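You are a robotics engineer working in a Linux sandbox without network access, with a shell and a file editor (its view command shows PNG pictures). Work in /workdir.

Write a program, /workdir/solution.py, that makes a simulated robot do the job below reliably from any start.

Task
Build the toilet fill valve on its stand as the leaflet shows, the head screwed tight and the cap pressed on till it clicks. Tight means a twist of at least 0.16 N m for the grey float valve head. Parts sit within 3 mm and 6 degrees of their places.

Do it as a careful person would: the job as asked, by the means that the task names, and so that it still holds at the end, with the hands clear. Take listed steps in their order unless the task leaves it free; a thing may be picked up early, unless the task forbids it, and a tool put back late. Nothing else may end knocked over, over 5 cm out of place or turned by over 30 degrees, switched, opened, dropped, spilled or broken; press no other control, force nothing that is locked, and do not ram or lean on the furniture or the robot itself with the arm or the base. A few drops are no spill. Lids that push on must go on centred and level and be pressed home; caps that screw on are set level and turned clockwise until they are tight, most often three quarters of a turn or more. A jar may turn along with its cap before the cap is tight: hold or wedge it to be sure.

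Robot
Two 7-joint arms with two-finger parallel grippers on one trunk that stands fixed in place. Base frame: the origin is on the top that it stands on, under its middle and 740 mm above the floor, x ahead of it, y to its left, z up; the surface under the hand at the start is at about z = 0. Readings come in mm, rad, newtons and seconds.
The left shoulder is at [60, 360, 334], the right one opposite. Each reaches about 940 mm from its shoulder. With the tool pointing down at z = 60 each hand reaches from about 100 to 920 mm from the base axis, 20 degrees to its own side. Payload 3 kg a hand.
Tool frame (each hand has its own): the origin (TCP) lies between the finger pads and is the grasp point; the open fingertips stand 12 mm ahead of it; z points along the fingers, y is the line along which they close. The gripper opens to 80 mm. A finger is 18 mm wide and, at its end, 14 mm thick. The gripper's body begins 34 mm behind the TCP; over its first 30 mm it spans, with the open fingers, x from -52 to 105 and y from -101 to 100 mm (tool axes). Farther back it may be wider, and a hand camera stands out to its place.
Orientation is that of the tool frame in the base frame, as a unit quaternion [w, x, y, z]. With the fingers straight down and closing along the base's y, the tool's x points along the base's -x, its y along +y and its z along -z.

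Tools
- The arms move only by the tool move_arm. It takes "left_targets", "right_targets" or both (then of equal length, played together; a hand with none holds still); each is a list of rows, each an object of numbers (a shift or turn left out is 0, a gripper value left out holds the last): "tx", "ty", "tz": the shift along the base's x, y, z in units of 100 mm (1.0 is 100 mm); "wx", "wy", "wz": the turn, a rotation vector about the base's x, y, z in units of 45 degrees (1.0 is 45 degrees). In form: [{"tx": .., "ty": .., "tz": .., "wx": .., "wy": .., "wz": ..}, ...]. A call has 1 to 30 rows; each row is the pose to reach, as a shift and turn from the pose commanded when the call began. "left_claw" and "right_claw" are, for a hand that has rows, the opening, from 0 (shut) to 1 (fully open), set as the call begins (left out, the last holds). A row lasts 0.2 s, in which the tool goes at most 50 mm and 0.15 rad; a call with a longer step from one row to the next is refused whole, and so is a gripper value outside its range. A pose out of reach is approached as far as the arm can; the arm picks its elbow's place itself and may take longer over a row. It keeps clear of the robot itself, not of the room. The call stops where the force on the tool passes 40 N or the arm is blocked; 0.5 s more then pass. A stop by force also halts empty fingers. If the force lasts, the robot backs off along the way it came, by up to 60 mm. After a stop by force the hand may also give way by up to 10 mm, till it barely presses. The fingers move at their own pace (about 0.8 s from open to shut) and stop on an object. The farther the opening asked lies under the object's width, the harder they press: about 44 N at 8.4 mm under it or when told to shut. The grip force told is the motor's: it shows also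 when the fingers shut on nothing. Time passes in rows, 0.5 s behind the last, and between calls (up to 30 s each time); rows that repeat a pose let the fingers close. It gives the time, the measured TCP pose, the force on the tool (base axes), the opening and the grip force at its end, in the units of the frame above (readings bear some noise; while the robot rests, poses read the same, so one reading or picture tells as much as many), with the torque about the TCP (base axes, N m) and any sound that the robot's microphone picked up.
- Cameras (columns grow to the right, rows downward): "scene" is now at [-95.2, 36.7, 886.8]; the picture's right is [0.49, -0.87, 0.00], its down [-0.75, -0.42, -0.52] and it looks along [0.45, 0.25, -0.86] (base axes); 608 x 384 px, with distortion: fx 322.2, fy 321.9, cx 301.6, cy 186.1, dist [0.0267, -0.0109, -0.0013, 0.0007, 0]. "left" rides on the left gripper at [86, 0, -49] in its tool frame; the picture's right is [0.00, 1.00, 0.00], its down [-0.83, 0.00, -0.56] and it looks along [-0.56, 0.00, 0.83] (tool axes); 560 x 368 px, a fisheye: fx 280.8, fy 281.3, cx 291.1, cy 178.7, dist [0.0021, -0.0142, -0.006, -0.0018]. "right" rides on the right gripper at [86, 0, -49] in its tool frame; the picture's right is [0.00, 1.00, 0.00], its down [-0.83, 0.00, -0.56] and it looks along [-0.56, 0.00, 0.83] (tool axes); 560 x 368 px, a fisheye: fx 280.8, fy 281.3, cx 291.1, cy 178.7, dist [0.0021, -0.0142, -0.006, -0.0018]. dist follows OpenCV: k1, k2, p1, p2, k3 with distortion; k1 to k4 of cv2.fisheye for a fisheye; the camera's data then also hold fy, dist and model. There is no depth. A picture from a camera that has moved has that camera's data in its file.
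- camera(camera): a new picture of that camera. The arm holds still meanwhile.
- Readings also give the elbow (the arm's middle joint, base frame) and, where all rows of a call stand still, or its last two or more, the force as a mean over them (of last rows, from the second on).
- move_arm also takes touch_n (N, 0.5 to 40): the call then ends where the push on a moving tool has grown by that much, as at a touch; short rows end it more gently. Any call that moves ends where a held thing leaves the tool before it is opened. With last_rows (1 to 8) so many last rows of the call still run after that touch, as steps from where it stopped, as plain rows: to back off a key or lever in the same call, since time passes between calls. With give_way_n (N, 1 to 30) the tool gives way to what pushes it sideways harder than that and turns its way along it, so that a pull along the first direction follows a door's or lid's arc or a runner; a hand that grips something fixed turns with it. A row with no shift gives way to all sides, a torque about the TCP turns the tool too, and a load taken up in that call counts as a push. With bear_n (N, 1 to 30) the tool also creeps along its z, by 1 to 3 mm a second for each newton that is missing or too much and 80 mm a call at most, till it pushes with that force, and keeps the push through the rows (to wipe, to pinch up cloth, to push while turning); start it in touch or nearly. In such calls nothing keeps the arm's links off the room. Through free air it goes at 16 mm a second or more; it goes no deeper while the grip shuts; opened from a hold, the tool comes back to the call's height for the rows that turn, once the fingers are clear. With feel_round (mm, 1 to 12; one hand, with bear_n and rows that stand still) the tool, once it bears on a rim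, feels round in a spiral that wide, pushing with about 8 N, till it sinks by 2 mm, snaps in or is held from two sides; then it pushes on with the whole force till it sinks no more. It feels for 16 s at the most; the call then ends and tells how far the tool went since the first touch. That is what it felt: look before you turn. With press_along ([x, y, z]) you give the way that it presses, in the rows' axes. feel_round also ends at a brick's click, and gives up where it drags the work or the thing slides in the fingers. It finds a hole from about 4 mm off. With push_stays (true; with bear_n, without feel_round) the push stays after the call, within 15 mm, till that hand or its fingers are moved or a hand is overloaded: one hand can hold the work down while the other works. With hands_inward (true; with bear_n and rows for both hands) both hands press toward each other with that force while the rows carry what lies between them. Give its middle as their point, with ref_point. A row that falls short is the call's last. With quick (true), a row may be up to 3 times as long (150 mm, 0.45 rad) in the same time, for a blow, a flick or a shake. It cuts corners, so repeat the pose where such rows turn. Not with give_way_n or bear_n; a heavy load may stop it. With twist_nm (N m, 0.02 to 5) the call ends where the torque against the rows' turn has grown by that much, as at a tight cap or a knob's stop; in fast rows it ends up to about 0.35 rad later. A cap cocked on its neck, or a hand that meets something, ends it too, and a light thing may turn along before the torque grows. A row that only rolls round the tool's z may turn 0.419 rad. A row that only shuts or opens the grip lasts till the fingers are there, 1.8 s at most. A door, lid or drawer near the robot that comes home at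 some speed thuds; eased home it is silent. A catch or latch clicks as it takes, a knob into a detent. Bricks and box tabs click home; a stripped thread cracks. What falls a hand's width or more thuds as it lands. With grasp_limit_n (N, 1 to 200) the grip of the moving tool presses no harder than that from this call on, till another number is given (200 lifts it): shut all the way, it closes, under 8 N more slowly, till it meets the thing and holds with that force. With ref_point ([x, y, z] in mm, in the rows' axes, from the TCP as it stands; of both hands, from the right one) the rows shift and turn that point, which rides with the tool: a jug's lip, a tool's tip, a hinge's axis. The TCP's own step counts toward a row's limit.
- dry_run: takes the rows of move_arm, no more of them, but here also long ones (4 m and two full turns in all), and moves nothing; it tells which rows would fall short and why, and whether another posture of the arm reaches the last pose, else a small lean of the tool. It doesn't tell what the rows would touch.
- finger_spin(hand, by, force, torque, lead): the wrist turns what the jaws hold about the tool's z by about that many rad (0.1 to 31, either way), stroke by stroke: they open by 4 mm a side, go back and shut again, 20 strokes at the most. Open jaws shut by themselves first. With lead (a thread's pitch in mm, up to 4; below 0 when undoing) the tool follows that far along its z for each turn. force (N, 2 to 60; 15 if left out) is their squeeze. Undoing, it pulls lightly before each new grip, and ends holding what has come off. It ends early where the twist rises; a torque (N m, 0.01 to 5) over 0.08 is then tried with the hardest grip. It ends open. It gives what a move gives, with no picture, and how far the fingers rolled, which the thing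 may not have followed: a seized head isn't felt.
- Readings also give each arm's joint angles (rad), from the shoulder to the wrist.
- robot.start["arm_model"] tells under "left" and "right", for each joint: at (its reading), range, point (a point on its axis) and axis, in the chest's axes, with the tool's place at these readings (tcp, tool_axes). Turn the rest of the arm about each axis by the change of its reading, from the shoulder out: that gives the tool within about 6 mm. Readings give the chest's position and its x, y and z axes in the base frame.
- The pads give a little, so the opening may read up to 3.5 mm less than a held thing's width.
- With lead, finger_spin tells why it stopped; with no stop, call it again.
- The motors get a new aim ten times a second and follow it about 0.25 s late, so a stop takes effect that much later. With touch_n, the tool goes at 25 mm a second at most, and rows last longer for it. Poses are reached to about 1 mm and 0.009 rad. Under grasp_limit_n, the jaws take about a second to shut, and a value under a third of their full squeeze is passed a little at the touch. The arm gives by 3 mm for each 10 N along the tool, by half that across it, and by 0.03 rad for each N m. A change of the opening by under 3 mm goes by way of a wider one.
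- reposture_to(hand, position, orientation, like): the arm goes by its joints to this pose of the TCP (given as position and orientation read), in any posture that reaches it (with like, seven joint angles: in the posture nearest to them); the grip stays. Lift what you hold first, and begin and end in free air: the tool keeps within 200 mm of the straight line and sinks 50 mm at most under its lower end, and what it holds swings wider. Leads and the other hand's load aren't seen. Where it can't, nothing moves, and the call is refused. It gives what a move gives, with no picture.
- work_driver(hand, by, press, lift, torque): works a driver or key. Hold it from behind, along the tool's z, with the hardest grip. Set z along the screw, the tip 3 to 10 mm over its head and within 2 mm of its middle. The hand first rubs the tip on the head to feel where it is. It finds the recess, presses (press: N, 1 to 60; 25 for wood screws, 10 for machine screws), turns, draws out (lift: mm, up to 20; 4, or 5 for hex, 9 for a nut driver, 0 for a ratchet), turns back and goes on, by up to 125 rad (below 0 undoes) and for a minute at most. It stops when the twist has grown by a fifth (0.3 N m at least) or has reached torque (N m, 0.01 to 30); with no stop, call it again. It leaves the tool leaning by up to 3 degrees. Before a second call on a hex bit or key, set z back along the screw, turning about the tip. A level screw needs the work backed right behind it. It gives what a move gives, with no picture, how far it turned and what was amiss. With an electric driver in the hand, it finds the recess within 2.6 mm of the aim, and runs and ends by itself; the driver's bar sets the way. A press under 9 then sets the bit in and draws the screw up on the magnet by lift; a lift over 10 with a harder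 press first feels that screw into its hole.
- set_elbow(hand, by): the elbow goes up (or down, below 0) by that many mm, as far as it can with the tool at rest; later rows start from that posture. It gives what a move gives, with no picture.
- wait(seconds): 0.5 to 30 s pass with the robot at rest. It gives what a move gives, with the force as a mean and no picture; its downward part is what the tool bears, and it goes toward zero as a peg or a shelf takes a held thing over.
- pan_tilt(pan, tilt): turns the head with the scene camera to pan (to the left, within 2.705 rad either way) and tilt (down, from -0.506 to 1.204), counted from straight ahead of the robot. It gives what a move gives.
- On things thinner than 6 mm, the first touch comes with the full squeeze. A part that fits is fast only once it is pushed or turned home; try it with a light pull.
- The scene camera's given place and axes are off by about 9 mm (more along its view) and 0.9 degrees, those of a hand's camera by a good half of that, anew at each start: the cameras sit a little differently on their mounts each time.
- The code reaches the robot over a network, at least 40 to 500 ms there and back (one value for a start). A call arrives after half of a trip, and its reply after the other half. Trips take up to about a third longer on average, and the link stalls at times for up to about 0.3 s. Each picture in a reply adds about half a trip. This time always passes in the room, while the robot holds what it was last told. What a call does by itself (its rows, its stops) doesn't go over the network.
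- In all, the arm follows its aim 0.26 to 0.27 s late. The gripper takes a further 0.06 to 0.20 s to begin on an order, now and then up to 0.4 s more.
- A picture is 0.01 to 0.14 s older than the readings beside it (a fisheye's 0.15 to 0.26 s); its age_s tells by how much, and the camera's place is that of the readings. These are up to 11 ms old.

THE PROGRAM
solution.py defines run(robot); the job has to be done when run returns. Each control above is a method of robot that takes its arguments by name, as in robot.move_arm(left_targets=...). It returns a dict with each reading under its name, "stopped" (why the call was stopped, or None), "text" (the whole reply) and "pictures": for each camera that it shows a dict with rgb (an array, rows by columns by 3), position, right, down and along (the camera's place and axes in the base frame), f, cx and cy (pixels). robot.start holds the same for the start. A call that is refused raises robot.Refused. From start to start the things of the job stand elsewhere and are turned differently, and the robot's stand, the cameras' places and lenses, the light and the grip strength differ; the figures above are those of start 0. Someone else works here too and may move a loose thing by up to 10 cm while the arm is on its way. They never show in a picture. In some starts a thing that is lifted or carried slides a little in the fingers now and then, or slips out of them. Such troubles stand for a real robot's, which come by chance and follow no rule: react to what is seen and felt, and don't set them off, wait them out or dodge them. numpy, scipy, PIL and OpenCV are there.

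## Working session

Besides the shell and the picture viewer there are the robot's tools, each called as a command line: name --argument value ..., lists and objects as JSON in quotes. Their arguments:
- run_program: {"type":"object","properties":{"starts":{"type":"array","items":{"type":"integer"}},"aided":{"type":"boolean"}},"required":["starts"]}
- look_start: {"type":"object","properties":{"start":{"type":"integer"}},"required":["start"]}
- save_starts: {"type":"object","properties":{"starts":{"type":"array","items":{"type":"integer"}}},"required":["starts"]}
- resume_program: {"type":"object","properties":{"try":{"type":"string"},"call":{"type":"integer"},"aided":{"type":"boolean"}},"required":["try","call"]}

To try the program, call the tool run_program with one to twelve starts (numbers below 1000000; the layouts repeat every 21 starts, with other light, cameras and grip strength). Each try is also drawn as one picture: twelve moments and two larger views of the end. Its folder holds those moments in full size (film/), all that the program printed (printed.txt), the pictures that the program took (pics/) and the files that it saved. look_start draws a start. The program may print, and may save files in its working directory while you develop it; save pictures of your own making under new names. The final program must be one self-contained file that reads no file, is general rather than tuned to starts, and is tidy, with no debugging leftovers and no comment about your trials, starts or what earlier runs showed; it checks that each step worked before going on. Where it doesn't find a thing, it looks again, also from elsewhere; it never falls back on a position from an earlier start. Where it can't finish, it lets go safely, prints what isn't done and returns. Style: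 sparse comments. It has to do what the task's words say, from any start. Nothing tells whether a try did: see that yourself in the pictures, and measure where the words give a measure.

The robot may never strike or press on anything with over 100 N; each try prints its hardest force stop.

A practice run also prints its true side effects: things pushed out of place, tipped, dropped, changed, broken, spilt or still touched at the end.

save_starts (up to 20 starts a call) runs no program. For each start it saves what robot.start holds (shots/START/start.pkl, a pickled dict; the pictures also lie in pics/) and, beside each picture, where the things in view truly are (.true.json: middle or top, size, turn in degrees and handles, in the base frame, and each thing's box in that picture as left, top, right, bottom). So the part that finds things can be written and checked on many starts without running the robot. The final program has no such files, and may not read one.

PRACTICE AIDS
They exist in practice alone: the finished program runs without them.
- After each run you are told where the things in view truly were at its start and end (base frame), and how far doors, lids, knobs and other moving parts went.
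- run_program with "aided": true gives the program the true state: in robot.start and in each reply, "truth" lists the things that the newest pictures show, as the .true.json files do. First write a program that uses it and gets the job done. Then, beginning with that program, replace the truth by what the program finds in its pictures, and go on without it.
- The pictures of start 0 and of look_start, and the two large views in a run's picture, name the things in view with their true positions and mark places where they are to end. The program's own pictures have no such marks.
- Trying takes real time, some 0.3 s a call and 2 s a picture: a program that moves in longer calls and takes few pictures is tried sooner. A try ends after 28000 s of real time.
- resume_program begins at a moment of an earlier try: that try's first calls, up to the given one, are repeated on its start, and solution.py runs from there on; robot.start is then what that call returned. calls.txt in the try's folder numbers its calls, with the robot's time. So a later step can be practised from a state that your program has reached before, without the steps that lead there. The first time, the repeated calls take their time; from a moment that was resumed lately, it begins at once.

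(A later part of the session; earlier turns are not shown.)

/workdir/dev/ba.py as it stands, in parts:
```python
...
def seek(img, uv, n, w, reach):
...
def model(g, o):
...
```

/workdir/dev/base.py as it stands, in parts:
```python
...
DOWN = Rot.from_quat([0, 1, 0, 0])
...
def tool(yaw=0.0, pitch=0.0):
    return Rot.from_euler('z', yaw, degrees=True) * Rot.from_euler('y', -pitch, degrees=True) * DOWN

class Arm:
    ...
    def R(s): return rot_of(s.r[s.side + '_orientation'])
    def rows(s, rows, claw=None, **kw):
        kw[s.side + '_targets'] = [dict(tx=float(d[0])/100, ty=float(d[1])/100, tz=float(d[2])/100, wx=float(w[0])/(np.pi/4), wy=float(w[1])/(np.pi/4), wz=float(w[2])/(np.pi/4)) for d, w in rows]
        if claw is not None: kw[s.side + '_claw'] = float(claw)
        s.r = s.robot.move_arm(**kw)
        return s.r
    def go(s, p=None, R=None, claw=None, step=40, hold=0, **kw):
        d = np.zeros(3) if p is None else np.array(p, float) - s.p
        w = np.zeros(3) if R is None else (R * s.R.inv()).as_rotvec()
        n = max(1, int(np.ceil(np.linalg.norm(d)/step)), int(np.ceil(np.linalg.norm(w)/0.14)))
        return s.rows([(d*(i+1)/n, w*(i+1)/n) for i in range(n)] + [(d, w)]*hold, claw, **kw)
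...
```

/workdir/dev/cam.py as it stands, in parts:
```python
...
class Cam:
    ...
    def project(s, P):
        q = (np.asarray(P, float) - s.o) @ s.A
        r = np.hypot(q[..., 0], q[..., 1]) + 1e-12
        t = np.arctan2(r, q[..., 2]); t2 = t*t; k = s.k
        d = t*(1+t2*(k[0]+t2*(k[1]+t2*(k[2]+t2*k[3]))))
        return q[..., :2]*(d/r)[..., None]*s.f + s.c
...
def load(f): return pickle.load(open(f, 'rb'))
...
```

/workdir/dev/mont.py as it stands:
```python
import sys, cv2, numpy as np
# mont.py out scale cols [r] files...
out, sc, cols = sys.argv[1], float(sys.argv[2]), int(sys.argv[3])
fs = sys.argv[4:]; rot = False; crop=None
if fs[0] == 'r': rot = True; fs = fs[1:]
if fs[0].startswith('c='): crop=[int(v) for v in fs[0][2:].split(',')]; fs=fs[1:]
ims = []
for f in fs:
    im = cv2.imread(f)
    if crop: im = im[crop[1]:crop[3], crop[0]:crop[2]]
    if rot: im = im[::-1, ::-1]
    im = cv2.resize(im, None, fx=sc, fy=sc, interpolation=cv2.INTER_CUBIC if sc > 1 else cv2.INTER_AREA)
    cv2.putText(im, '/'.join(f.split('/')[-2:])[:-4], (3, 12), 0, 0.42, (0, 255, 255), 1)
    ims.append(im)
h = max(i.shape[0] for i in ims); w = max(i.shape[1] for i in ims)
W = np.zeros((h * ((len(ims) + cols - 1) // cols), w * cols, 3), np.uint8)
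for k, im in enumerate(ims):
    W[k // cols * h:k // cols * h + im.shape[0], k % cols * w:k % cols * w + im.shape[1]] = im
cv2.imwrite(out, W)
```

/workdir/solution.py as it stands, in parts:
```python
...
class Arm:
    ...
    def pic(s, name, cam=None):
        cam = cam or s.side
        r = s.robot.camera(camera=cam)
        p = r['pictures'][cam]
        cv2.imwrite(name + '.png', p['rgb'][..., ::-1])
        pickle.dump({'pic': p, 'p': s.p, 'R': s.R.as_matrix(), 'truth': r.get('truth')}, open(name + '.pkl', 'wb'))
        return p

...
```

run_program --starts '[0]' --aided true

```text
start 0: the program ran to its end; ended at 96 s after 64 calls; force stops 0; side effects: fv head is still touched; picture: runs/007_start0/film.png
truly, at the start (base frame, mm): yellow lock ring middle [370.0, 202.0, 7.0], turned -88.0 degrees; black float middle [386.0, 328.0, 22.0], turned -78.0 degrees; red diaphragm middle [232.0, 364.0, 10.0], turned -82.0 degrees; grey float valve head middle [405.0, 415.0, 19.0], turned -89.0 degrees; teal top cap middle [396.0, 496.0, 14.0], turned -81.0 degrees; fill valve leaflet middle [558.0, 307.0, 133.0], turned -89.0 degrees; mixer lever middle [249.0, -137.0, 128.0], turned -35.0 degrees; chrome dome middle [268.0, -110.0, 100.0], turned -35.0 degrees; mixer leaflet middle [547.0, -240.0, 133.0], turned -90.0 degrees
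truly, at the end (base frame, mm): black float middle [288.0, 180.0, 76.0], turned -78.0 degrees; red diaphragm middle [232.0, 364.0, 10.0], turned -82.0 degrees; grey float valve head middle [288.0, 180.0, 135.0], turned 116.0 degrees; teal top cap middle [396.0, 496.0, 14.0], turned -81.0 degrees; chrome dome middle [268.0, -110.0, 100.0], turned -35.0 degrees; worn cartridge middle [267.0, -111.0, 101.0], turned -35.0 degrees; fill valve leaflet middle [558.0, 307.0, 133.0], turned -89.0 degrees; mixer lever middle [249.0, -137.0, 128.0], turned -35.0 degrees; mixer leaflet middle [547.0, -240.0, 133.0], turned -90.0 degrees; new cartridge middle [357.0, -246.0, 33.0], turned -35.0 degrees
0.1] [ 0.34  0.11 -0.11]
   settle [ 0.9 -0.3 -0.8] [-0.23 -0.23  0.  ]
   settle [-0.4  0.2  0. ] [ 0.23  0.   -0.11]
   settle [ 0.  -0.3 -0.1] [-0.46  0.34  0.  ]
black shut t 42.6 p [386.0, 327.7, 35.8] rv [-0.46  0.34  0.  ] F [0.3, 0.0, 1.0] T [-0.03, 0.02, 0.0] gap 53.6 21.5 stop None pics []
   settle [0.3 0.4 1.1] [0.   0.   0.11]
   settle [ 0.2  0.5 -0.8] [0.   0.12 0.11]
   settle [-0.2 -0.9  0.3] [-0.    0.11 -0.34]
   settle [ 0.4  0.8 -0.1] [ 0.11 -0.11  0.  ]
black in t 55.1 p [288.8, 181.7, 159.7] rv [-0.34  0.23  0.  ] F [-0.1, 0.3, -0.3] T [0.0, 0.01, 0.0] gap 53.4 25.9 stop stopped in row 5 (left hand): the force on the tool changed by as much as was asked; the commanded pose now lies on the row's line, as far along as the tool got pics []
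   >> ["stopped in row 5 (left hand): the force on the tool changed by as much as was asked; the commanded pose now lies on the row's line, as far along as the tool got"]
black open t 57.9 p [288.8, 181.7, 159.8] rv [-0.34  0.23  0.  ] F [0.2, -0.2, -0.7] T [0.01, 0.0, -0.05] gap 67.3 0.0 stop None pics []
   >> []
   settle [ 0.1 -0.3 -0.3] [-0.23  0.11  0.  ]
   settle [-0.2 -0.3 -0.2] [-0.23  0.11  0.  ]
   settle [-0.8  0.5 -0.3] [ 0.   -0.34  0.  ]
   settle [ 0.6 -0.2  0.8] [0.46 0.   0.  ]
grey shut t 73.2 p [405.5, 415.0, 26.7] rv [ 0.34  0.11 -0.11] F [-0.4, -0.5, 0.3] T [-0.01, 0.0, 0.01] gap 43.1 25.0 stop None pics []
   settle [ 0.4 -0.   0.8] [-0.11 -0.    0.11]
   settle [-0.6 -0.3 -0.2] [-0.11 -0.    0.11]
   settle [-0.3  1.2 -0.5] [-0.11 -0.    0.11]
   settle [-0.3 -0.7  0.8] [ 0.23  0.12 -0.34]
grey in t 88.2 p [289.1, 180.0, 143.9] rv [ 0.34  0.11 -0.46] F [1.9, -4.3, -3.8] T [-0.08, -0.05, 0.02] gap 43.1 25.5 stop stopped in row 11 (left hand): the force on the tool changed by as much as was asked; the commanded pose now lies on the row's line, as far along as the tool got pics []
   >> ["stopped in row 11 (left hand): the force on the tool changed by as much as was asked; the commanded pose now lies on the row's line, as far along as the tool got"]
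turn t 91.0 p [288.7, 179.3, 143.7] rv [  0.24  -0.24 -51.59] F [-1.5, -7.3, 2.3] T [0.0, 0.02, 0.01] gap 43.1 25.5 stop None pics []
   >> []
turn t 93.2 p [287.8, 179.3, 143.4] rv [   0.     -0.53 -103.23] F [-4.2, -6.9, 6.0] T [0.04, 0.05, -0.03] gap 43.1 25.2 stop None pics []
   >> []
turn t 95.3 p [287.3, 179.8, 142.9] rv [   0.     -0.64 -155.04] F [-5.8, -5.6, 3.0] T [0.13, 0.0, -0.01] gap 43.1 25.2 stop None pics []
   >> []
```

```bash
cd /workdir; d=runs/007_start0; head -14 $d/printed.txt | cut -c1-220; python3 dev/mont.py pics/m.png 1.1 5 r c=140,20,420,368 $d/yellow_{over,in,out,done}.png $d/black_{in,out,done}.png $d/grey_{over,in}.png $d/turned.png
```

```text
   settle [-0.7  0.4  0.5] [-0.03 -0.11 -0.28]
   settle [ 0.6  0.  -0.5] [-0.03 -0.11  0.2 ]
   settle [-0.3 -0.3 -0.6] [-0.03 -0.11  0.2 ]
   settle [-0.8  0.3  0.6] [-0.01  0.36 -0.17]
yellow shut t 12.7 p [369.4, 202.3, 14.1] rv [ -0.12   0.35 -35.06] F [-0.1, -0.7, -0.2] T [0.0, 0.0, 0.04] gap 33.3 26.0 stop None pics []
   settle [ 0.4 -0.8  0.6] [-0.03 -0.11  0.  ]
   settle [-0.2 -0.1 -0.2] [0. 0. 0.]
yellow in t 22.9 p [288.2, 181.2, 137.1] rv [ -0.12   0.35 -35.06] F [-0.1, -0.6, 0.3] T [-0.05, 0.0, 0.01] gap 33.3 25.9 stop stopped in row 5 (left hand): the force on the tool changed by as much as was asked; the comm
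   >> ["stopped in row 5 (left hand): the force on the tool changed by as much as was asked; the commanded pose now lies on the row's line, as far along as the tool got"]
yellow open t 26.4 p [287.6, 182.1, 137.0] rv [ -0.12   0.35 -35.06] F [1.0, 0.3, -0.6] T [-0.02, 0.02, -0.03] gap 47.5 0.2 stop None pics []
   >> []
   settle [0.2 0.4 0.1] [ 0.34  0.11 -0.11]
   settle [ 0.9 -0.3 -0.8] [-0.23 -0.23  0.  ]
   settle [-0.4  0.2  0. ] [ 0.23  0.   -0.11]
```

View /workdir/pics/m.png

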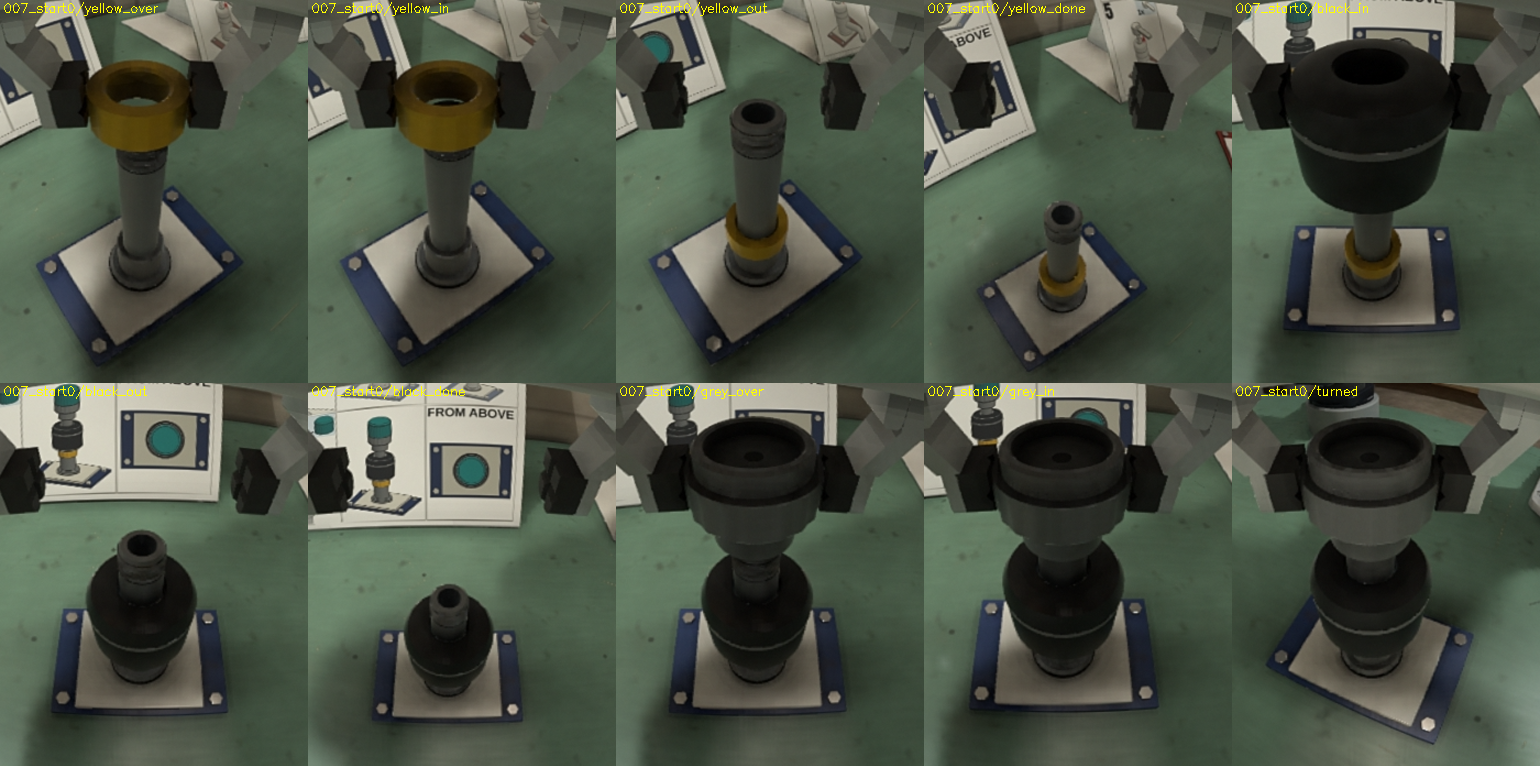

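```bash
cd /workdir/dev; python3 -c "
from ba import *
import ba
p=np.load('p003.npy')
for f in ['003_start0/s0','003_start0/s3','007_start0/yellow_done','007_start0/yellow_out','007_start0/yellow_over']:
    d=load(f'../runs/{f}.pkl'); R=d['R']; c=Cam(d['pic'])
    print(f, d['p'], ((c.o-d['p'])@R).round(2), (R.T@c.A[:,2]).round(4))
    c=Cam(d['pic'],p[:6]); img=d['pic']['rgb'].astype(np.float32)
    s=''
    for nm,P,T,N,w in model(p[6:],c.o):
        uv = c.project(P); t = c.project(P+T*0.1)-uv; n = t[:, ::-1]*[1, -1]; n /= np.linalg.norm(n, axis=1)[:, None]
        n *= np.sign(np.sum(n*(c.project(P+N*0.1)-uv), 1))[:, None]
        off, sc = seek(img, uv, n, w, 4)
        k=np.sum(n*(c.project(P+N*0.1)-uv), 1)*10
        if nm in('whitef','side'): s+=f' {nm}{N[0][:2].round(1)}{np.median(off/k):+.2f}'
        if nm=='hole': s+=f' hole {np.linalg.lstsq(np.c_[N[:,:2],np.ones(len(N))],off/k,rcond=None)[0].round(2)}'
    print('   ',s)
"
```

```text
003_start0/s0 [287.6 185.7 209.8] [ 85.5   1.3 -50.3] [-5.629e-01 -4.000e-04  8.265e-01]
     whitef[1. 0.]+0.12 whitef[-0.  1.]+0.08 whitef[ 0. -1.]+0.12 side[-0.2 -1. ]+0.05 side[-0.1  1. ]+0.05 hole [0.14 0.03 0.02]
003_start0/s3 [286.7 186.3 210.2] [ 86.75   0.93 -50.34] [-5.634e-01  7.000e-04  8.262e-01]
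     whitef[1. 0.]+0.09 whitef[ 0. -1.]+0.25 side[-0.9 -0.4]+0.10 side[0.8 0.6]+0.15 hole [ 0.15 -0.14  0.07]
007_start0/yellow_done [288.7 180.7 200.1] [ 86.4    1.35 -50.36] [-0.5603 -0.0015  0.8283]
     whitef[1. 0.]-0.11 whitef[-0.  1.]+0.06 whitef[ 0. -1.]+0.20 side[-0.7 -0.7]+0.34 side[0.5 0.9]+0.03 hole [-0.17 -0.06  0.01]
007_start0/yellow_out [287.6 182.1 137. ] [ 86.3    1.26 -50.26] [-0.5629  0.      0.8265]
     whitef[1. 0.]-0.18 whitef[-0.  1.]+0.20 whitef[ 0. -1.]+0.14 side[-0.7 -0.7]+0.32 side[0.5 0.9]-0.24 hole [ 0.03 -0.2   0.08]
007_start0/yellow_over [287.9 181.7 144.9] [ 86.3    1.62 -50.26] [-5.631e-01  2.000e-04  8.264e-01]
     whitef[1. 0.]+0.23 whitef[-0.  1.]+0.24 whitef[ 0. -1.]+0.18 side[-0.7 -0.7]-0.07 side[0.5 0.9]-0.15 hole [ 0.07 -0.09  0.47]
```

```bash
cd /workdir; cat dev/base.py > solution.py; cat >> solution.py <<'EOF'

def extra(a):
    keys = ('left_', 'right_', 'time', 'chest', 'head pan', 'left joints')
    t = [l for l in a.r['text'].splitlines() if not l.startswith(keys)]
    if t: print('   >>', t)

def short(a, tag=''):
    r = a.r
    print(tag, r['left_position'], round(np.degrees((a.R*DOWN.inv()).as_rotvec()[2]), 1), r['left_wrist_force'], r['left_wrist_torque'], r['left_finger_gap'], r['left_gripper_force'])
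    extra(a)

def run(robot):
    a = Arm(robot)
    S = np.array([288.2, 180.2, 0])
    Z = np.zeros(3)
    a.go(claw=0.8, hold=3)
    a.go(S + [0, 0, 142.5], tool(-50))
    a.go(S + [0, 0, 142.5], tool(60))
    for i in range(8):
        a.rows([(Z, Z)]*(1 if i < 4 else 5)); print(a.p - S)
    a.go(claw=0, grasp_limit_n=30); short(a, 'shut')
    done = 0
    for k in range(9):
        a.rows([(Z, np.array([0, 0, -0.05*(i+1)])) for i in range(8)], bear_n=3, twist_nm=0.12); short(a, 'turn')
        if a.r['stopped']: break
    else:
        a.go(claw=0.8, hold=3); z = a.p[2]
        a.go(S + [0, 0, z], tool(-50))
        a.go(S + [0, 0, z], tool(60))
        a.go(claw=0, grasp_limit_n=30); short(a, 'shut')
        for k in range(9):
            a.rows([(Z, np.array([0, 0, -0.05*(i+1)])) for i in range(8)], bear_n=3, twist_nm=0.12); short(a, 'turn')
            if a.r['stopped']: break
    for k in range(25):
        w = np.array([0, 0, -0.035])
        a.rows([(Z, w)]*4); short(a, 'step')
EOF
```

```text
(no output)
```

resume_program --try "007_start0" --call 64

```text
start 0: the program ran to its end; ended at 217 s after 59 calls; force stops 0; side effects: fv head is still touched; picture: runs/008_start0/film.png
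truly, at the start (base frame, mm): yellow lock ring middle [370.0, 202.0, 7.0], turned -88.0 degrees; black float middle [386.0, 328.0, 22.0], turned -78.0 degrees; red diaphragm middle [232.0, 364.0, 10.0], turned -82.0 degrees; grey float valve head middle [405.0, 415.0, 19.0], turned -89.0 degrees; teal top cap middle [396.0, 496.0, 14.0], turned -81.0 degrees; fill valve leaflet middle [558.0, 307.0, 133.0], turned -89.0 degrees; mixer lever middle [249.0, -137.0, 128.0], turned -35.0 degrees; chrome dome middle [268.0, -110.0, 100.0], turned -35.0 degrees; mixer leaflet middle [547.0, -240.0, 133.0], turned -90.0 degrees
truly, at the end (base frame, mm): black float middle [288.0, 180.0, 76.0], turned -79.0 degrees; red diaphragm middle [232.0, 364.0, 10.0], turned -82.0 degrees; grey float valve head middle [288.0, 180.0, 133.0], turned 16.0 degrees; teal top cap middle [396.0, 496.0, 14.0], turned -81.0 degrees; chrome dome middle [268.0, -110.0, 100.0], turned -35.0 degrees; worn cartridge middle [267.0, -111.0, 101.0], turned -35.0 degrees; fill valve leaflet middle [558.0, 307.0, 133.0], turned -89.0 degrees; mixer lever middle [249.0, -137.0, 128.0], turned -35.0 degrees; mixer leaflet middle [547.0, -240.0, 133.0], turned -90.0 degrees; new cartridge middle [357.0, -246.0, 33.0], turned -35.0 degrees
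2.4 26.6
turn [288.8, 179.7, 140.1] -31.6 [-5.8, 0.6, 2.3] [0.06, 0.12, 0.04] 42.3 26.7
turn [288.7, 179.5, 140.0] -54.8 [-4.3, 1.6, 2.5] [-0.06, -0.03, 0.02] 42.3 26.5
turn [288.5, 179.4, 139.9] -77.8 [-4.5, 1.1, 0.6] [-0.01, -0.06, 0.02] 42.3 27.0
turn [287.9, 179.3, 139.8] -100.4 [-8.4, -0.2, 4.4] [-0.02, 0.02, 0.01] 42.3 26.6
turn [287.7, 179.4, 139.7] -123.5 [-9.3, -0.2, 2.9] [-0.01, -0.14, 0.06] 42.3 25.7
turn [287.5, 179.6, 139.6] -146.5 [-7.1, -0.7, 1.1] [0.17, 0.08, -0.05] 42.3 27.1
step [287.5, 179.6, 139.6] -148.5 [-7.5, -1.5, 2.4] [0.13, 0.14, 0.07] 42.3 27.1
step [287.5, 179.6, 139.5] -150.6 [-7.0, -0.7, 3.0] [0.07, 0.15, -0.01] 42.3 26.9
step [287.5, 179.7, 139.5] -152.6 [-8.0, -0.8, 1.8] [0.18, 0.12, 0.02] 42.3 26.8
step [287.5, 179.7, 139.5] -154.3 [-7.3, -2.2, 2.1] [0.2, 0.09, -0.04] 42.3 26.7
step [287.6, 179.7, 139.5] -156.6 [-8.3, 2.5, 2.6] [0.14, 0.05, 0.02] 42.3 26.4
step [287.6, 179.7, 139.4] -158.3 [-7.8, 0.1, 2.9] [0.03, 0.02, 0.01] 42.3 26.2
step [287.5, 179.7, 139.4] -160.4 [-7.1, -1.4, 2.1] [0.08, 0.19, 0.03] 42.3 26.6
step [287.6, 179.8, 139.4] -162.6 [-7.1, -1.3, 1.7] [0.26, 0.02, -0.04] 42.3 26.2
step [287.6, 179.8, 139.4] -164.5 [-6.8, -1.6, 1.5] [0.27, 0.08, -0.01] 42.3 26.8
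step [287.6, 179.8, 139.3] -166.3 [-9.5, 3.0, 2.7] [0.18, 0.09, 0.02] 42.3 26.8
step [287.6, 179.8, 139.3] -168.5 [-9.3, 2.7, 3.7] [0.11, 0.06, 0.02] 42.3 26.6
step [287.6, 179.8, 139.3] -170.5 [-8.7, 2.9, 3.8] [0.16, 0.03, 0.04] 42.3 26.6
step [287.6, 179.8, 139.3] -172.5 [-9.1, 2.0, 3.7] [0.14, 0.08, 0.02] 42.3 26.6
step [287.6, 180.1, 139.4] -174.5 [-9.5, 3.4, 3.1] [0.15, 0.1, 0.01] 42.3 26.4
step [287.6, 180.1, 139.3] -176.6 [-9.1, 2.8, 3.3] [0.17, 0.07, -0.01] 42.3 26.3
step [287.6, 180.1, 139.3] -178.5 [-6.6, 2.9, 3.4] [0.24, 0.11, -0.01] 42.3 26.4
step [287.6, 180.1, 139.3] 179.5 [-9.0, 1.4, 3.8] [0.25, 0.07, -0.04] 42.3 26.4
step [287.6, 180.1, 139.3] 177.5 [-6.2, 3.7, 3.5] [0.2, 0.04, -0.02] 42.3 26.4
step [287.6, 180.1, 139.3] 175.4 [-9.0, 2.0, 3.4] [0.19, 0.0, 0.06] 42.3 26.6
step [287.6, 180.1, 139.3] 173.1 [-8.5, 2.2, 3.1] [0.19, 0.09, -0.01] 42.3 26.7
step [287.6, 180.1, 139.3] 171.5 [-5.5, 3.8, 3.3] [0.24, 0.03, 0.01] 42.3 26.4
step [287.7, 180.1, 139.2] 169.4 [-6.4, 5.0, 4.9] [0.2, 0.11, 0.06] 42.3 26.3
step [287.7, 180.1, 139.2] 167.3 [-6.6, 3.9, 3.1] [0.24, 0.07, -0.02] 42.3 26.5
step [287.8, 180.2, 139.1] 165.3 [-5.5, 4.0, 2.9] [0.22, 0.03, 0.0] 42.3 26.6
step [287.8, 180.2, 139.1] 163.2 [-6.1, 3.2, 2.3] [0.17, 0.13, -0.02] 42.3 26.5
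```

```bash
cd /workdir; head -12 runs/008_start0/printed.txt; tail -1 runs/008_start0/calls.txt; python3 - <<'EOF'
s=open('solution.py').read()
s=s[:s.index('def run(robot)')]+'''
def run(robot):
    a = Arm(robot)
    S = np.array([288.2, 180.2, 0])
    Z = np.zeros(3)
    for st in range(7):
        a.go(claw=0.8, hold=3); z = a.p[2]
        a.go(S + [0, 0, z], tool(-50))
        a.go(S + [0, 0, z], tool(60))
        a.go(claw=0, grasp_limit_n=30); short(a, 'shut')
        a.rows([(Z, np.array([0, 0, -0.1*(i+1)])) for i in range(30)], bear_n=3, twist_nm=0.1); short(a, 'turn')
        if a.r['stopped']: break
    for k in range(22):
        w = np.array([0, 0, -0.035 if k < 12 else -0.07])
        a.rows([(Z, w)]*4); short(a, 'step')
'''
open('solution.py','w').write(s)
EOF
```

```text
[  1.9  -0.6 142.7]
[  1.9  -0.6 142.7]
[  1.9  -0.6 142.7]
[  1.9  -0.6 142.7]
[  1.9  -0.6 142.7]
[  1.9  -0.6 142.7]
[  1.9  -0.6 142.7]
[  1.9  -0.6 142.7]
shut [288.5, 180.5, 141.9] 59.5 [-4.5, 2.9, -0.1] [-0.03, 0.04, 0.02] 42.6 26.6
turn [288.7, 180.4, 141.8] 37.1 [-6.9, 3.6, 3.8] [0.19, 0.05, 0.01] 42.6 26.4
turn [288.8, 180.2, 141.6] 13.8 [-6.4, 3.3, 2.6] [0.16, 0.05, -0.01] 42.6 26.3
turn [288.8, 180.0, 141.5] -8.8 [-6.8, 1.5, 5.8] [0.1, 0.13, 0.02] 42.6 26.4
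123 216.6 s move_arm
```

resume_program --try "008_start0" --call 123

```text
start 0: the program ran to its end; ended at 309 s after 37 calls; force stops 0; side effects: fv head is still touched; picture: runs/009_start0/film.png
truly, at the start (base frame, mm): yellow lock ring middle [370.0, 202.0, 7.0], turned -88.0 degrees; black float middle [386.0, 328.0, 22.0], turned -78.0 degrees; red diaphragm middle [232.0, 364.0, 10.0], turned -82.0 degrees; grey float valve head middle [405.0, 415.0, 19.0], turned -89.0 degrees; teal top cap middle [396.0, 496.0, 14.0], turned -81.0 degrees; fill valve leaflet middle [558.0, 307.0, 133.0], turned -89.0 degrees; mixer lever middle [249.0, -137.0, 128.0], turned -35.0 degrees; chrome dome middle [268.0, -110.0, 100.0], turned -35.0 degrees; mixer leaflet middle [547.0, -240.0, 133.0], turned -90.0 degrees
truly, at the end (base frame, mm): black float middle [288.0, 180.0, 76.0], turned -79.0 degrees; red diaphragm middle [232.0, 364.0, 10.0], turned -82.0 degrees; grey float valve head middle [288.0, 180.0, 130.0], turned -143.0 degrees; teal top cap middle [396.0, 496.0, 14.0], turned -81.0 degrees; chrome dome middle [268.0, -110.0, 100.0], turned -35.0 degrees; fill valve leaflet middle [558.0, 307.0, 133.0], turned -89.0 degrees; worn cartridge middle [267.0, -111.0, 101.0], turned -35.0 degrees; mixer lever middle [249.0, -137.0, 128.0], turned -35.0 degrees; mixer leaflet middle [547.0, -240.0, 133.0], turned -90.0 degrees; new cartridge middle [357.0, -246.0, 33.0], turned -35.0 degrees
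shut [288.2, 180.5, 139.1] 59.8 [-5.5, 2.0, 0.1] [0.13, 0.09, 0.0] 43.0 27.1
turn [287.6, 179.6, 137.6] -111.9 [-9.6, -0.2, 5.6] [-0.05, -0.05, 0.02] 43.0 27.0
shut [288.7, 180.8, 137.5] 57.0 [-1.1, 3.6, -0.1] [0.04, 0.0, -0.03] 42.7 27.9
turn [287.6, 179.1, 136.4] -114.9 [-7.7, -2.4, 4.0] [0.04, 0.0, -0.01] 42.9 27.6
shut [288.1, 179.9, 136.1] 57.1 [-4.9, 0.7, 0.6] [-0.04, 0.04, 0.02] 43.3 26.1
turn [288.0, 180.0, 134.9] -100.2 [0.2, 0.2, 1.3] [0.0, -0.03, -0.09] 43.3 26.4
   >> ['stopped in row 29 (left hand): the torque grew by the amount asked; the commanded pose is now the measured one']
step [288.0, 180.0, 134.9] -101.9 [0.4, -0.1, -0.2] [0.02, 0.0, 0.18] 43.3 26.1
step [288.0, 180.0, 134.9] -104.0 [-0.3, -0.2, 0.0] [-0.01, -0.04, 0.16] 43.3 25.7
step [288.0, 180.0, 134.9] -105.7 [0.5, -0.1, 0.1] [-0.03, -0.03, 0.17] 43.3 26.1
step [288.0, 180.0, 134.8] -107.8 [-0.7, -0.1, -0.5] [0.0, 0.01, 0.14] 43.3 25.8
step [288.0, 180.0, 134.8] -109.6 [-1.5, 0.0, 0.5] [0.01, 0.0, 0.22] 43.3 25.7
step [287.9, 180.0, 134.8] -111.8 [-1.1, -0.6, 0.5] [-0.02, -0.04, 0.25] 43.3 26.1
step [287.9, 180.0, 134.8] -113.6 [-0.6, 0.6, 0.4] [0.04, -0.01, 0.28] 43.3 25.6
step [287.9, 180.0, 134.8] -116.0 [-0.9, -0.1, 0.0] [-0.06, -0.03, 0.28] 43.3 25.7
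step [287.9, 180.0, 134.8] -117.6 [-1.4, -0.3, 1.2] [0.0, 0.04, 0.22] 43.3 25.5
step [287.9, 180.0, 134.8] -119.4 [-0.1, 0.2, -0.3] [0.0, 0.02, 0.41] 43.3 25.5
step [288.0, 180.1, 135.0] -121.0 [0.6, -0.2, 0.4] [-0.03, 0.01, 0.52] 43.3 26.0
step [288.0, 180.1, 135.1] -123.4 [-0.7, 0.4, 0.9] [-0.04, -0.05, 0.49] 43.2 25.5
step [288.0, 180.1, 135.3] -127.8 [-0.4, 0.5, 0.8] [-0.03, 0.03, 0.27] 42.9 24.0
step [288.1, 180.2, 135.3] -131.3 [0.4, -0.2, 0.2] [0.05, 0.0, 0.42] 42.3 22.4
step [288.2, 180.3, 135.3] -135.0 [-0.8, -0.1, 1.5] [-0.05, 0.01, 0.75] 42.8 23.5
step [288.2, 180.3, 135.2] -139.3 [-0.4, 0.4, 3.5] [0.07, 0.03, 0.6] 43.0 25.0
step [288.3, 180.4, 135.2] -143.5 [-0.4, 0.2, 4.2] [0.0, 0.01, 0.56] 43.3 25.0
step [288.4, 180.4, 135.3] -147.6 [-0.4, -0.1, 0.2] [0.02, 0.03, 0.37] 42.9 24.2
step [288.7, 180.1, 135.6] -152.1 [2.3, 0.7, 0.8] [-0.02, -0.01, 0.26] 42.8 23.2
step [288.0, 180.1, 135.5] -155.2 [-1.0, 0.7, 2.5] [0.03, 0.01, 0.56] 42.8 23.1
step [288.3, 180.2, 135.6] -159.1 [0.1, 0.3, 0.1] [0.04, -0.01, 0.69] 43.1 23.8
step [288.4, 180.2, 135.6] -163.4 [-1.1, 0.8, 2.9] [0.0, 0.06, 0.61] 43.1 25.2
```

```bash
cd /workdir; tail -1 runs/009_start0/calls.txt; python3 - <<'EOF'
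s=open('solution.py').read()
s=s[:s.index('def run(robot)')]+'''
def run(robot):
    a = Arm(robot)
    S = np.array([288.1, 180.1, 0])
    Z = np.zeros(3)
    a.go(claw=0.8, hold=3)
    a.go(S + [0, 0, 175], tool(-90)); a.pic('head0')
    a.go(S + [0, 0, 200], tool(0)); a.pic('head1')
    a.go(S + [0, 0, 220], tool(0, -20)); a.pic('head2')
    c = np.array([232, 364, 0]); G = tool(0, -30)
    a.go(c + [100, 0, 200], G, claw=0.4)
    a.go(c + [0, 0, 21.5] - G.apply([0, 0, 45]), G)
    a.go(c + [0, 0, 21.5], G, step=10); a.go(claw=0, grasp_limit_n=20); short(a, 'red'); off = a.p - c; off[1] = 0
    a.go(c + [30, 0, 40], G)
    c = np.array([350, 340, 0])
    a.go(c + off + [0, 0, 10], G); a.go(c + off + [0, 0, -2], G, step=3, touch_n=3); short(a, 'staged'); c = (a.p - off)*[1, 1, 0]
    a.go(claw=0.4, hold=3); a.go(c + [0, 0, 70], G); G = tool(0)
    a.go(c + [0, 0, 60], G); a.pic('red_pre')
    a.go(c + [0, 0, 22], G, step=10); a.go(claw=0, grasp_limit_n=20); short(a, 'red'); off = a.p - c; off[1] = 0
    a.go(c + [0, 0, 200], G); a.pic('red_up')
    a.go(S + [0, 0, 200], G); a.go(S + off + [0, 0, 154], G); short(a, 'over'); a.pic('red_over')
    a.go(S + off + [0, 0, 138], G, step=1.5, touch_n=3); short(a, 'in'); a.pic('red_in')
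    a.go(claw=0.3, hold=3); short(a, 'open'); a.pic('red_out')
    a.go(S + [0, 0, 200], G); a.pic('red_done')
    c = np.array([396, 496, 0])
    a.go(c + [0, 0, 220], G, claw=0.8); a.go(c + [0, 0, 60], G); a.go(c + [0, 0, 19], G, step=10)
    a.go(claw=0, grasp_limit_n=200, hold=4); short(a, 'cap'); off = a.p - c; off[1] = 0
    a.go(c + [0, 0, 220], G); a.go(S + [0, 0, 220], G); a.go(S + off + [0, 0, 166], G); a.pic('cap_over'); short(a, 'over')
    a.go(S + off + [0, 0, 135], G, step=1.5, touch_n=4); short(a, 'touch'); a.pic('cap_in')
    for k in range(14):
        a.rows([(np.array([0, 0, -0.8]), Z)]*3); short(a, 'press')
        if a.r['left_wrist_force'][2] > 30: break
    a.pic('cap_pressed')
    a.go(claw=0.8, hold=3); short(a, 'open')
    a.go(S + [0, 0, 220], G); a.pic('cap_done')
'''
open('solution.py','w').write(s)
EOF
```

```text
160 308.6 s move_arm
```

resume_program --try "009_start0" --call 148

```text
start 0: the program ran to its end; ended at 383 s after 59 calls; force stops 0; side effects: none; picture: runs/010_start0/film.png
truly, at the start (base frame, mm): yellow lock ring middle [370.0, 202.0, 7.0], turned -88.0 degrees; black float middle [386.0, 328.0, 22.0], turned -78.0 degrees; red diaphragm middle [232.0, 364.0, 10.0], turned -82.0 degrees; grey float valve head middle [405.0, 415.0, 19.0], turned -89.0 degrees; teal top cap middle [396.0, 496.0, 14.0], turned -81.0 degrees; fill valve leaflet middle [558.0, 307.0, 133.0], turned -89.0 degrees; mixer lever middle [249.0, -137.0, 128.0], turned -35.0 degrees; chrome dome middle [268.0, -110.0, 100.0], turned -35.0 degrees; mixer leaflet middle [547.0, -240.0, 133.0], turned -90.0 degrees
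truly, at the end (base frame, mm): black float middle [288.0, 180.0, 76.0], turned -79.0 degrees; grey float valve head middle [288.0, 180.0, 130.0], turned -142.0 degrees; teal top cap middle [288.0, 180.0, 155.0], turned -82.0 degrees; chrome dome middle [268.0, -110.0, 100.0], turned -35.0 degrees; mixer lever middle [249.0, -137.0, 128.0], turned -35.0 degrees; fill valve leaflet middle [558.0, 307.0, 133.0], turned -89.0 degrees; mixer leaflet middle [547.0, -240.0, 133.0], turned -90.0 degrees
red [231.5, 364.5, 21.2] 0.0 [-0.1, -0.7, 1.1] [0.01, 0.0, -0.03] 10.9 20.6
staged [349.8, 339.2, 21.2] 0.0 [-0.2, -0.6, 0.7] [-0.01, -0.01, 0.04] 10.9 20.8
   >> ["stopped in row 5 (left hand): the force on the tool changed by as much as was asked; the commanded pose now lies on the row's line, as far along as the tool got"]
red [351.1, 339.6, 20.9] -0.3 [0.2, -0.6, 0.8] [-0.03, 0.01, 0.02] 11.2 19.4
over [289.4, 180.6, 174.5] 0.0 [0.5, -0.7, 0.5] [-0.02, 0.03, -0.02] 11.2 19.6
in [289.9, 179.6, 168.9] 0.0 [1.1, -0.1, -0.7] [0.02, 0.0, 0.02] 11.2 19.6
   >> ["stopped in row 6 (left hand): the force on the tool changed by as much as was asked; the commanded pose now lies on the row's line, as far along as the tool got"]
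open [289.9, 179.6, 168.9] 0.0 [-0.4, 0.0, -0.7] [0.03, 0.01, -0.02] 24.1 0.0
cap [395.6, 496.5, 17.5] 0.2 [0.0, 0.5, 0.5] [0.0, -0.01, -0.03] 43.3 43.6
over [288.2, 178.8, 184.1] 0.1 [0.4, 0.7, 0.9] [0.04, -0.02, 0.01] 43.1 42.7
touch [288.6, 180.5, 164.8] 0.1 [1.1, 0.2, 0.7] [-0.01, -0.04, -0.01] 43.1 43.8
   >> ["stopped in row 16 (left hand): the force on the tool changed by as much as was asked; the commanded pose now lies on the row's line, as far along as the tool got"]
press [288.6, 180.4, 164.7] 0.1 [-0.5, 0.2, 0.8] [-0.01, -0.02, 0.02] 43.1 43.2
press [288.2, 180.3, 163.4] 0.0 [-1.0, -0.4, 0.4] [-0.04, 0.02, -0.02] 43.1 43.4
press [288.2, 180.1, 162.3] 0.0 [0.1, -0.7, -0.4] [-0.01, -0.02, 0.01] 43.1 43.5
press [288.3, 180.1, 162.3] 0.0 [-0.2, -0.2, -0.6] [0.02, 0.01, 0.02] 43.1 42.9
press [288.0, 180.4, 161.5] 0.0 [1.0, -2.6, 0.5] [-0.07, -0.02, 0.0] 43.1 43.8
press [288.2, 180.2, 160.4] 0.0 [-2.2, -2.0, 0.5] [-0.05, 0.02, 0.04] 43.1 43.3
press [288.2, 180.1, 159.9] 0.0 [-0.2, -0.2, 1.6] [-0.04, 0.04, -0.02] 43.1 43.5
press [288.2, 180.1, 159.9] 0.0 [-0.5, 0.2, 3.2] [-0.02, -0.01, -0.01] 43.1 42.8
press [288.3, 180.1, 160.0] 0.0 [-1.0, 0.2, 6.4] [0.02, 0.02, -0.01] 43.1 43.0
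press [288.2, 180.3, 159.9] 0.0 [0.1, -1.8, 9.9] [0.0, 0.0, 0.03] 43.1 43.2
press [288.1, 180.4, 159.9] 0.0 [-0.9, -1.4, 8.6] [-0.02, 0.0, 0.02] 43.1 43.5
press [288.2, 180.2, 158.6] 0.0 [-2.1, -0.2, 10.0] [-0.03, 0.07, -0.02] 43.1 43.2
   >> ['heard: snap']
press [288.2, 180.2, 158.6] 0.0 [-4.0, -2.7, 11.9] [-0.07, 0.05, 0.06] 43.1 43.5
press [288.2, 180.2, 158.6] 0.0 [-4.9, -2.3, 15.1] [-0.08, 0.1, 0.01] 43.1 43.1
open [288.2, 180.2, 158.6] 0.1 [0.8, 0.1, 0.0] [0.02, 0.0, 0.0] 64.2 0.1
```

```bash
cd /workdir; d=runs/010_start0; python3 dev/mont.py pics/m.png 1.3 6 r c=170,40,400,300 $d/head{0,1,2}.png $d/red_{pre,over,in,out,done}.png $d/cap_{over,in,pressed,done}.png; grep -n "heard" -r $d/calls.txt | head
```

```text
(no output)
```

View /workdir/pics/m.png

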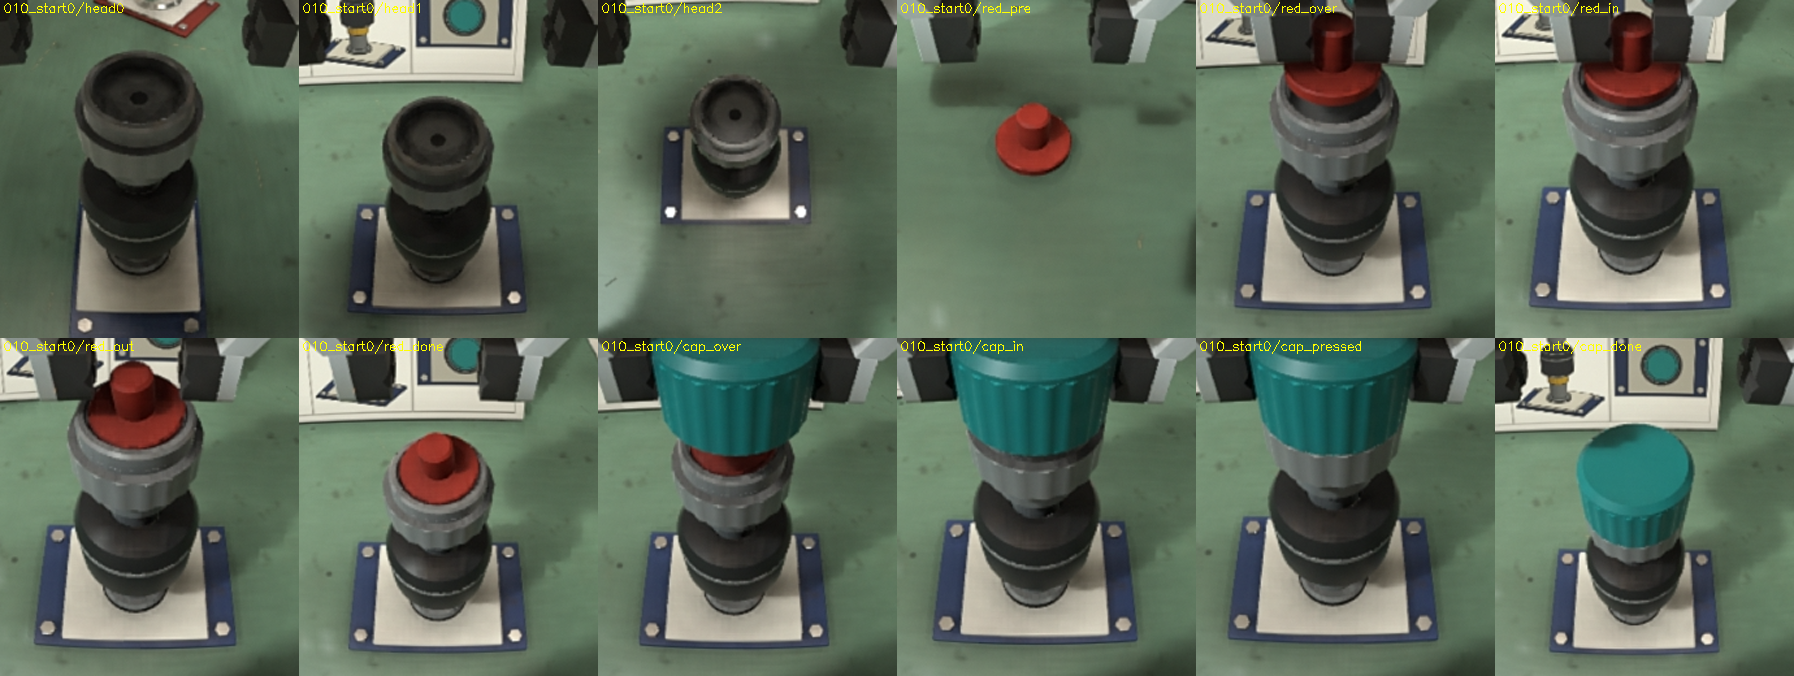

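```bash
cd /workdir/dev; python3 -c "
from cam import *
import json
for i in range(20):
    s=load(f'../shots/{i}/start.pkl'); p=s['pictures']['scene']; im=p['rgb'].astype(float)+8
    K=np.array([[p['f'],0,p['cx']],[0,p['fy'],p['cy']],[0,0,1]]); A=np.array([p['right'],p['down'],p['along']]).T
    def back(uv,z):
        q=cv2.undistortPoints(np.array(uv,float).reshape(-1,1,2),K,p['dist']).reshape(-1,2); d=np.c_[q,np.ones(len(q))]@A.T
        return (p['position']+d*((z-p['position'][2])/d[:,2:]))[:,:2]
    m=np.log(im[...,2]/im[...,1])>0.1
    v,u=np.nonzero(m); P=back(np.c_[u,v],5); P=P[(P[:,0]>150)&(P[:,0]<450)&(P[:,1]>50)&(P[:,1]<330)]
    (cx,cy),(w,h),an=cv2.minAreaRect(P.astype(np.float32))
    T=json.load(open(f'../shots/{i}/pics/000_scene.true.json'))['things']
    e=np.mean([np.array(t['centre'][:2])-back([(t['box'][0]+t['box'][2])/2,(t['box'][1]+t['box'][3])/2],t['centre'][2])[0] for t in T if 'black' in t['name']],0)
    c=np.array([cx,cy])+e
    l=s['pictures']['left']; r=s['pictures']['right']
    print(i,c.round(),'r',np.hypot(c[0]-60,c[1]-360).round(),int(w),int(h),int(an),'e',e.round(),'| L',(l['position']-s['left_position']).round(1),l['along'].round(3),'R',(r['position']-s['right_position']).round(1),s['chest position'],l['cx'],l['dist'][1], s['arm_model']['left']['point'][0])
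"
```

```text
0 [282. 185.] r 283.0 120 70 89 e [-17.  -4.] | L [-85.6   1.4  50.2] [ 0.563 -0.    -0.827] R [-85.9  -0.3  49. ] [-0.1, -0.1, 334.0] 291.1 -0.0142 [60.0, 360.0, 0.0]
1 [286. 181.] r 289.0 118 49 89 e [-20.   6.] | L [-84.8  -0.1  50.5] [ 0.563 -0.    -0.826] R [-86.5   0.1  49. ] [-0.0, -0.1, 333.8] 291.1 -0.0142 [60.0, 360.0, 0.0]
2 [293. 185.] r 292.0 48 115 0 e [ 7. -7.] | L [-85.1   0.9  50. ] [ 0.562  0.001 -0.827] R [-86.1  -0.4  48.9] [-0.1, 0.1, 334.1] 291.1 -0.0142 [60.0, 360.0, 0.0]
3 [282. 183.] r 284.0 121 70 89 e [-0.  1.] | L [-86.8   1.3  49.9] [ 0.561 -0.002 -0.828] R [-86.   0.  49.] [-0.1, 0.1, 333.8] 291.1 -0.0142 [60.0, 360.0, 0.0]
4 [290. 180.] r 292.0 47 116 0 e [  8. -11.] | L [-85.3  -1.3  50.4] [ 0.562 -0.    -0.828] R [-86.2   0.   48.7] [-0.0, 0.1, 333.9] 291.1 -0.0142 [60.0, 360.0, 0.0]
5 [296. 184.] r 294.0 49 112 2 e [28. 11.] | L [-84.7  -0.6  50.3] [ 0.562  0.    -0.827] R [-86.4  -0.1  48.9] [0.0, 0.1, 334.0] 291.1 -0.0142 [60.0, 360.0, 0.0]
6 [290. 188.] r 287.0 115 47 89 e [-2. 15.] | L [-85.2   0.6  50.2] [ 0.563 -0.    -0.827] R [-86.   -0.2  48.9] [0.0, -0.1, 334.0] 291.1 -0.0142 [60.0, 360.0, 0.0]
7 [293. 183.] r 292.0 41 111 3 e [ 4. 13.] | L [-85.4  -1.4  50. ] [ 0.562  0.    -0.827] R [-87.    0.5  48.2] [0.1, -0.1, 333.9] 291.1 -0.0142 [60.0, 360.0, 0.0]
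8 [285. 179.] r 289.0 115 42 89 e [-14. -15.] | L [-86.4   0.8  50.2] [ 0.561  0.    -0.828] R [-85.8  -0.4  48.8] [0.1, 0.1, 334.2] 291.1 -0.0142 [60.0, 360.0, 0.0]
9 [289. 185.] r 289.0 53 117 1 e [-9.  5.] | L [-85.3  -1.3  50.5] [ 0.564  0.    -0.826] R [-86.2   0.4  49.1] [0.0, 0.1, 334.1] 291.1 -0.0142 [60.0, 360.0, 0.0]
10 [333. 189.] r 323.0 177 123 5 e [17.  9.] | L [-86.9   1.   50.2] [ 0.563  0.    -0.827] R [-85.4   0.   49. ] [0.0, 0.1, 334.0] 291.1 -0.0142 [60.0, 360.0, 0.0]
11 [286. 184.] r 287.0 67 120 0 e [18. 15.] | L [-87.2  -0.2  50.3] [ 0.562  0.    -0.827] R [-85.8  -0.1  48.8] [0.0, 0.1, 334.1] 291.1 -0.0142 [60.0, 360.0, 0.0]
12 [284. 184.] r 285.0 119 69 88 e [-7. 17.] | L [-87.2   0.   49.9] [ 0.562  0.001 -0.827] R [-86.    0.1  49. ] [-0.0, -0.0, 334.0] 291.1 -0.0142 [60.0, 360.0, 0.0]
13 [287. 184.] r 287.0 66 118 0 e [13. -8.] | L [-85.5  -1.1  50. ] [ 0.563  0.001 -0.826] R [-86.2   0.2  49.2] [0.0, -0.1, 334.0] 291.1 -0.0142 [60.0, 360.0, 0.0]
14 [288. 182.] r 289.0 120 53 89 e [-20.   9.] | L [-85.1   1.2  50.3] [ 0.562 -0.001 -0.827] R [-85.9  -0.1  48.7] [-0.3, 0.1, 334.0] 291.1 -0.0142 [60.0, 360.0, 0.0]
15 [283. 182.] r 285.0 121 72 89 e [-11. -15.] | L [-84.8   0.   50.1] [ 0.562  0.001 -0.827] R [-86.2  -0.1  48.6] [0.1, 0.0, 334.0] 291.1 -0.0142 [60.0, 360.0, 0.0]
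16 [289. 183.] r 290.0 117 49 89 e [ 14. -14.] | L [-84.3   0.3  50.5] [ 0.562  0.    -0.827] R [-86.3  -0.3  49.1] [-0.1, 0.1, 334.0] 291.1 -0.0142 [60.0, 360.0, 0.0]
17 [288. 182.] r 289.0 120 77 89 e [-1.  7.] | L [-84.7  -1.1  50.4] [ 0.563  0.    -0.827] R [-86.1   0.2  49. ] [0.3, -0.1, 333.9] 291.1 -0.0142 [60.0, 360.0, 0.0]
18 [294. 183.] r 293.0 77 117 4 e [-6.  6.] | L [-84.   -0.7  50.5] [ 0.562  0.001 -0.827] R [-86.2   0.   49.1] [-0.1, 0.1, 333.7] 291.1 -0.0142 [60.0, 360.0, 0.0]
19 [282. 185.] r 283.0 119 68 89 e [4. 1.] | L [-84.8  -1.4  50.7] [ 0.561  0.    -0.828] R [-86.7   0.3  49.2] [0.1, 0.0, 334.0] 291.1 -0.0142 [60.0, 360.0, 0.0]
```

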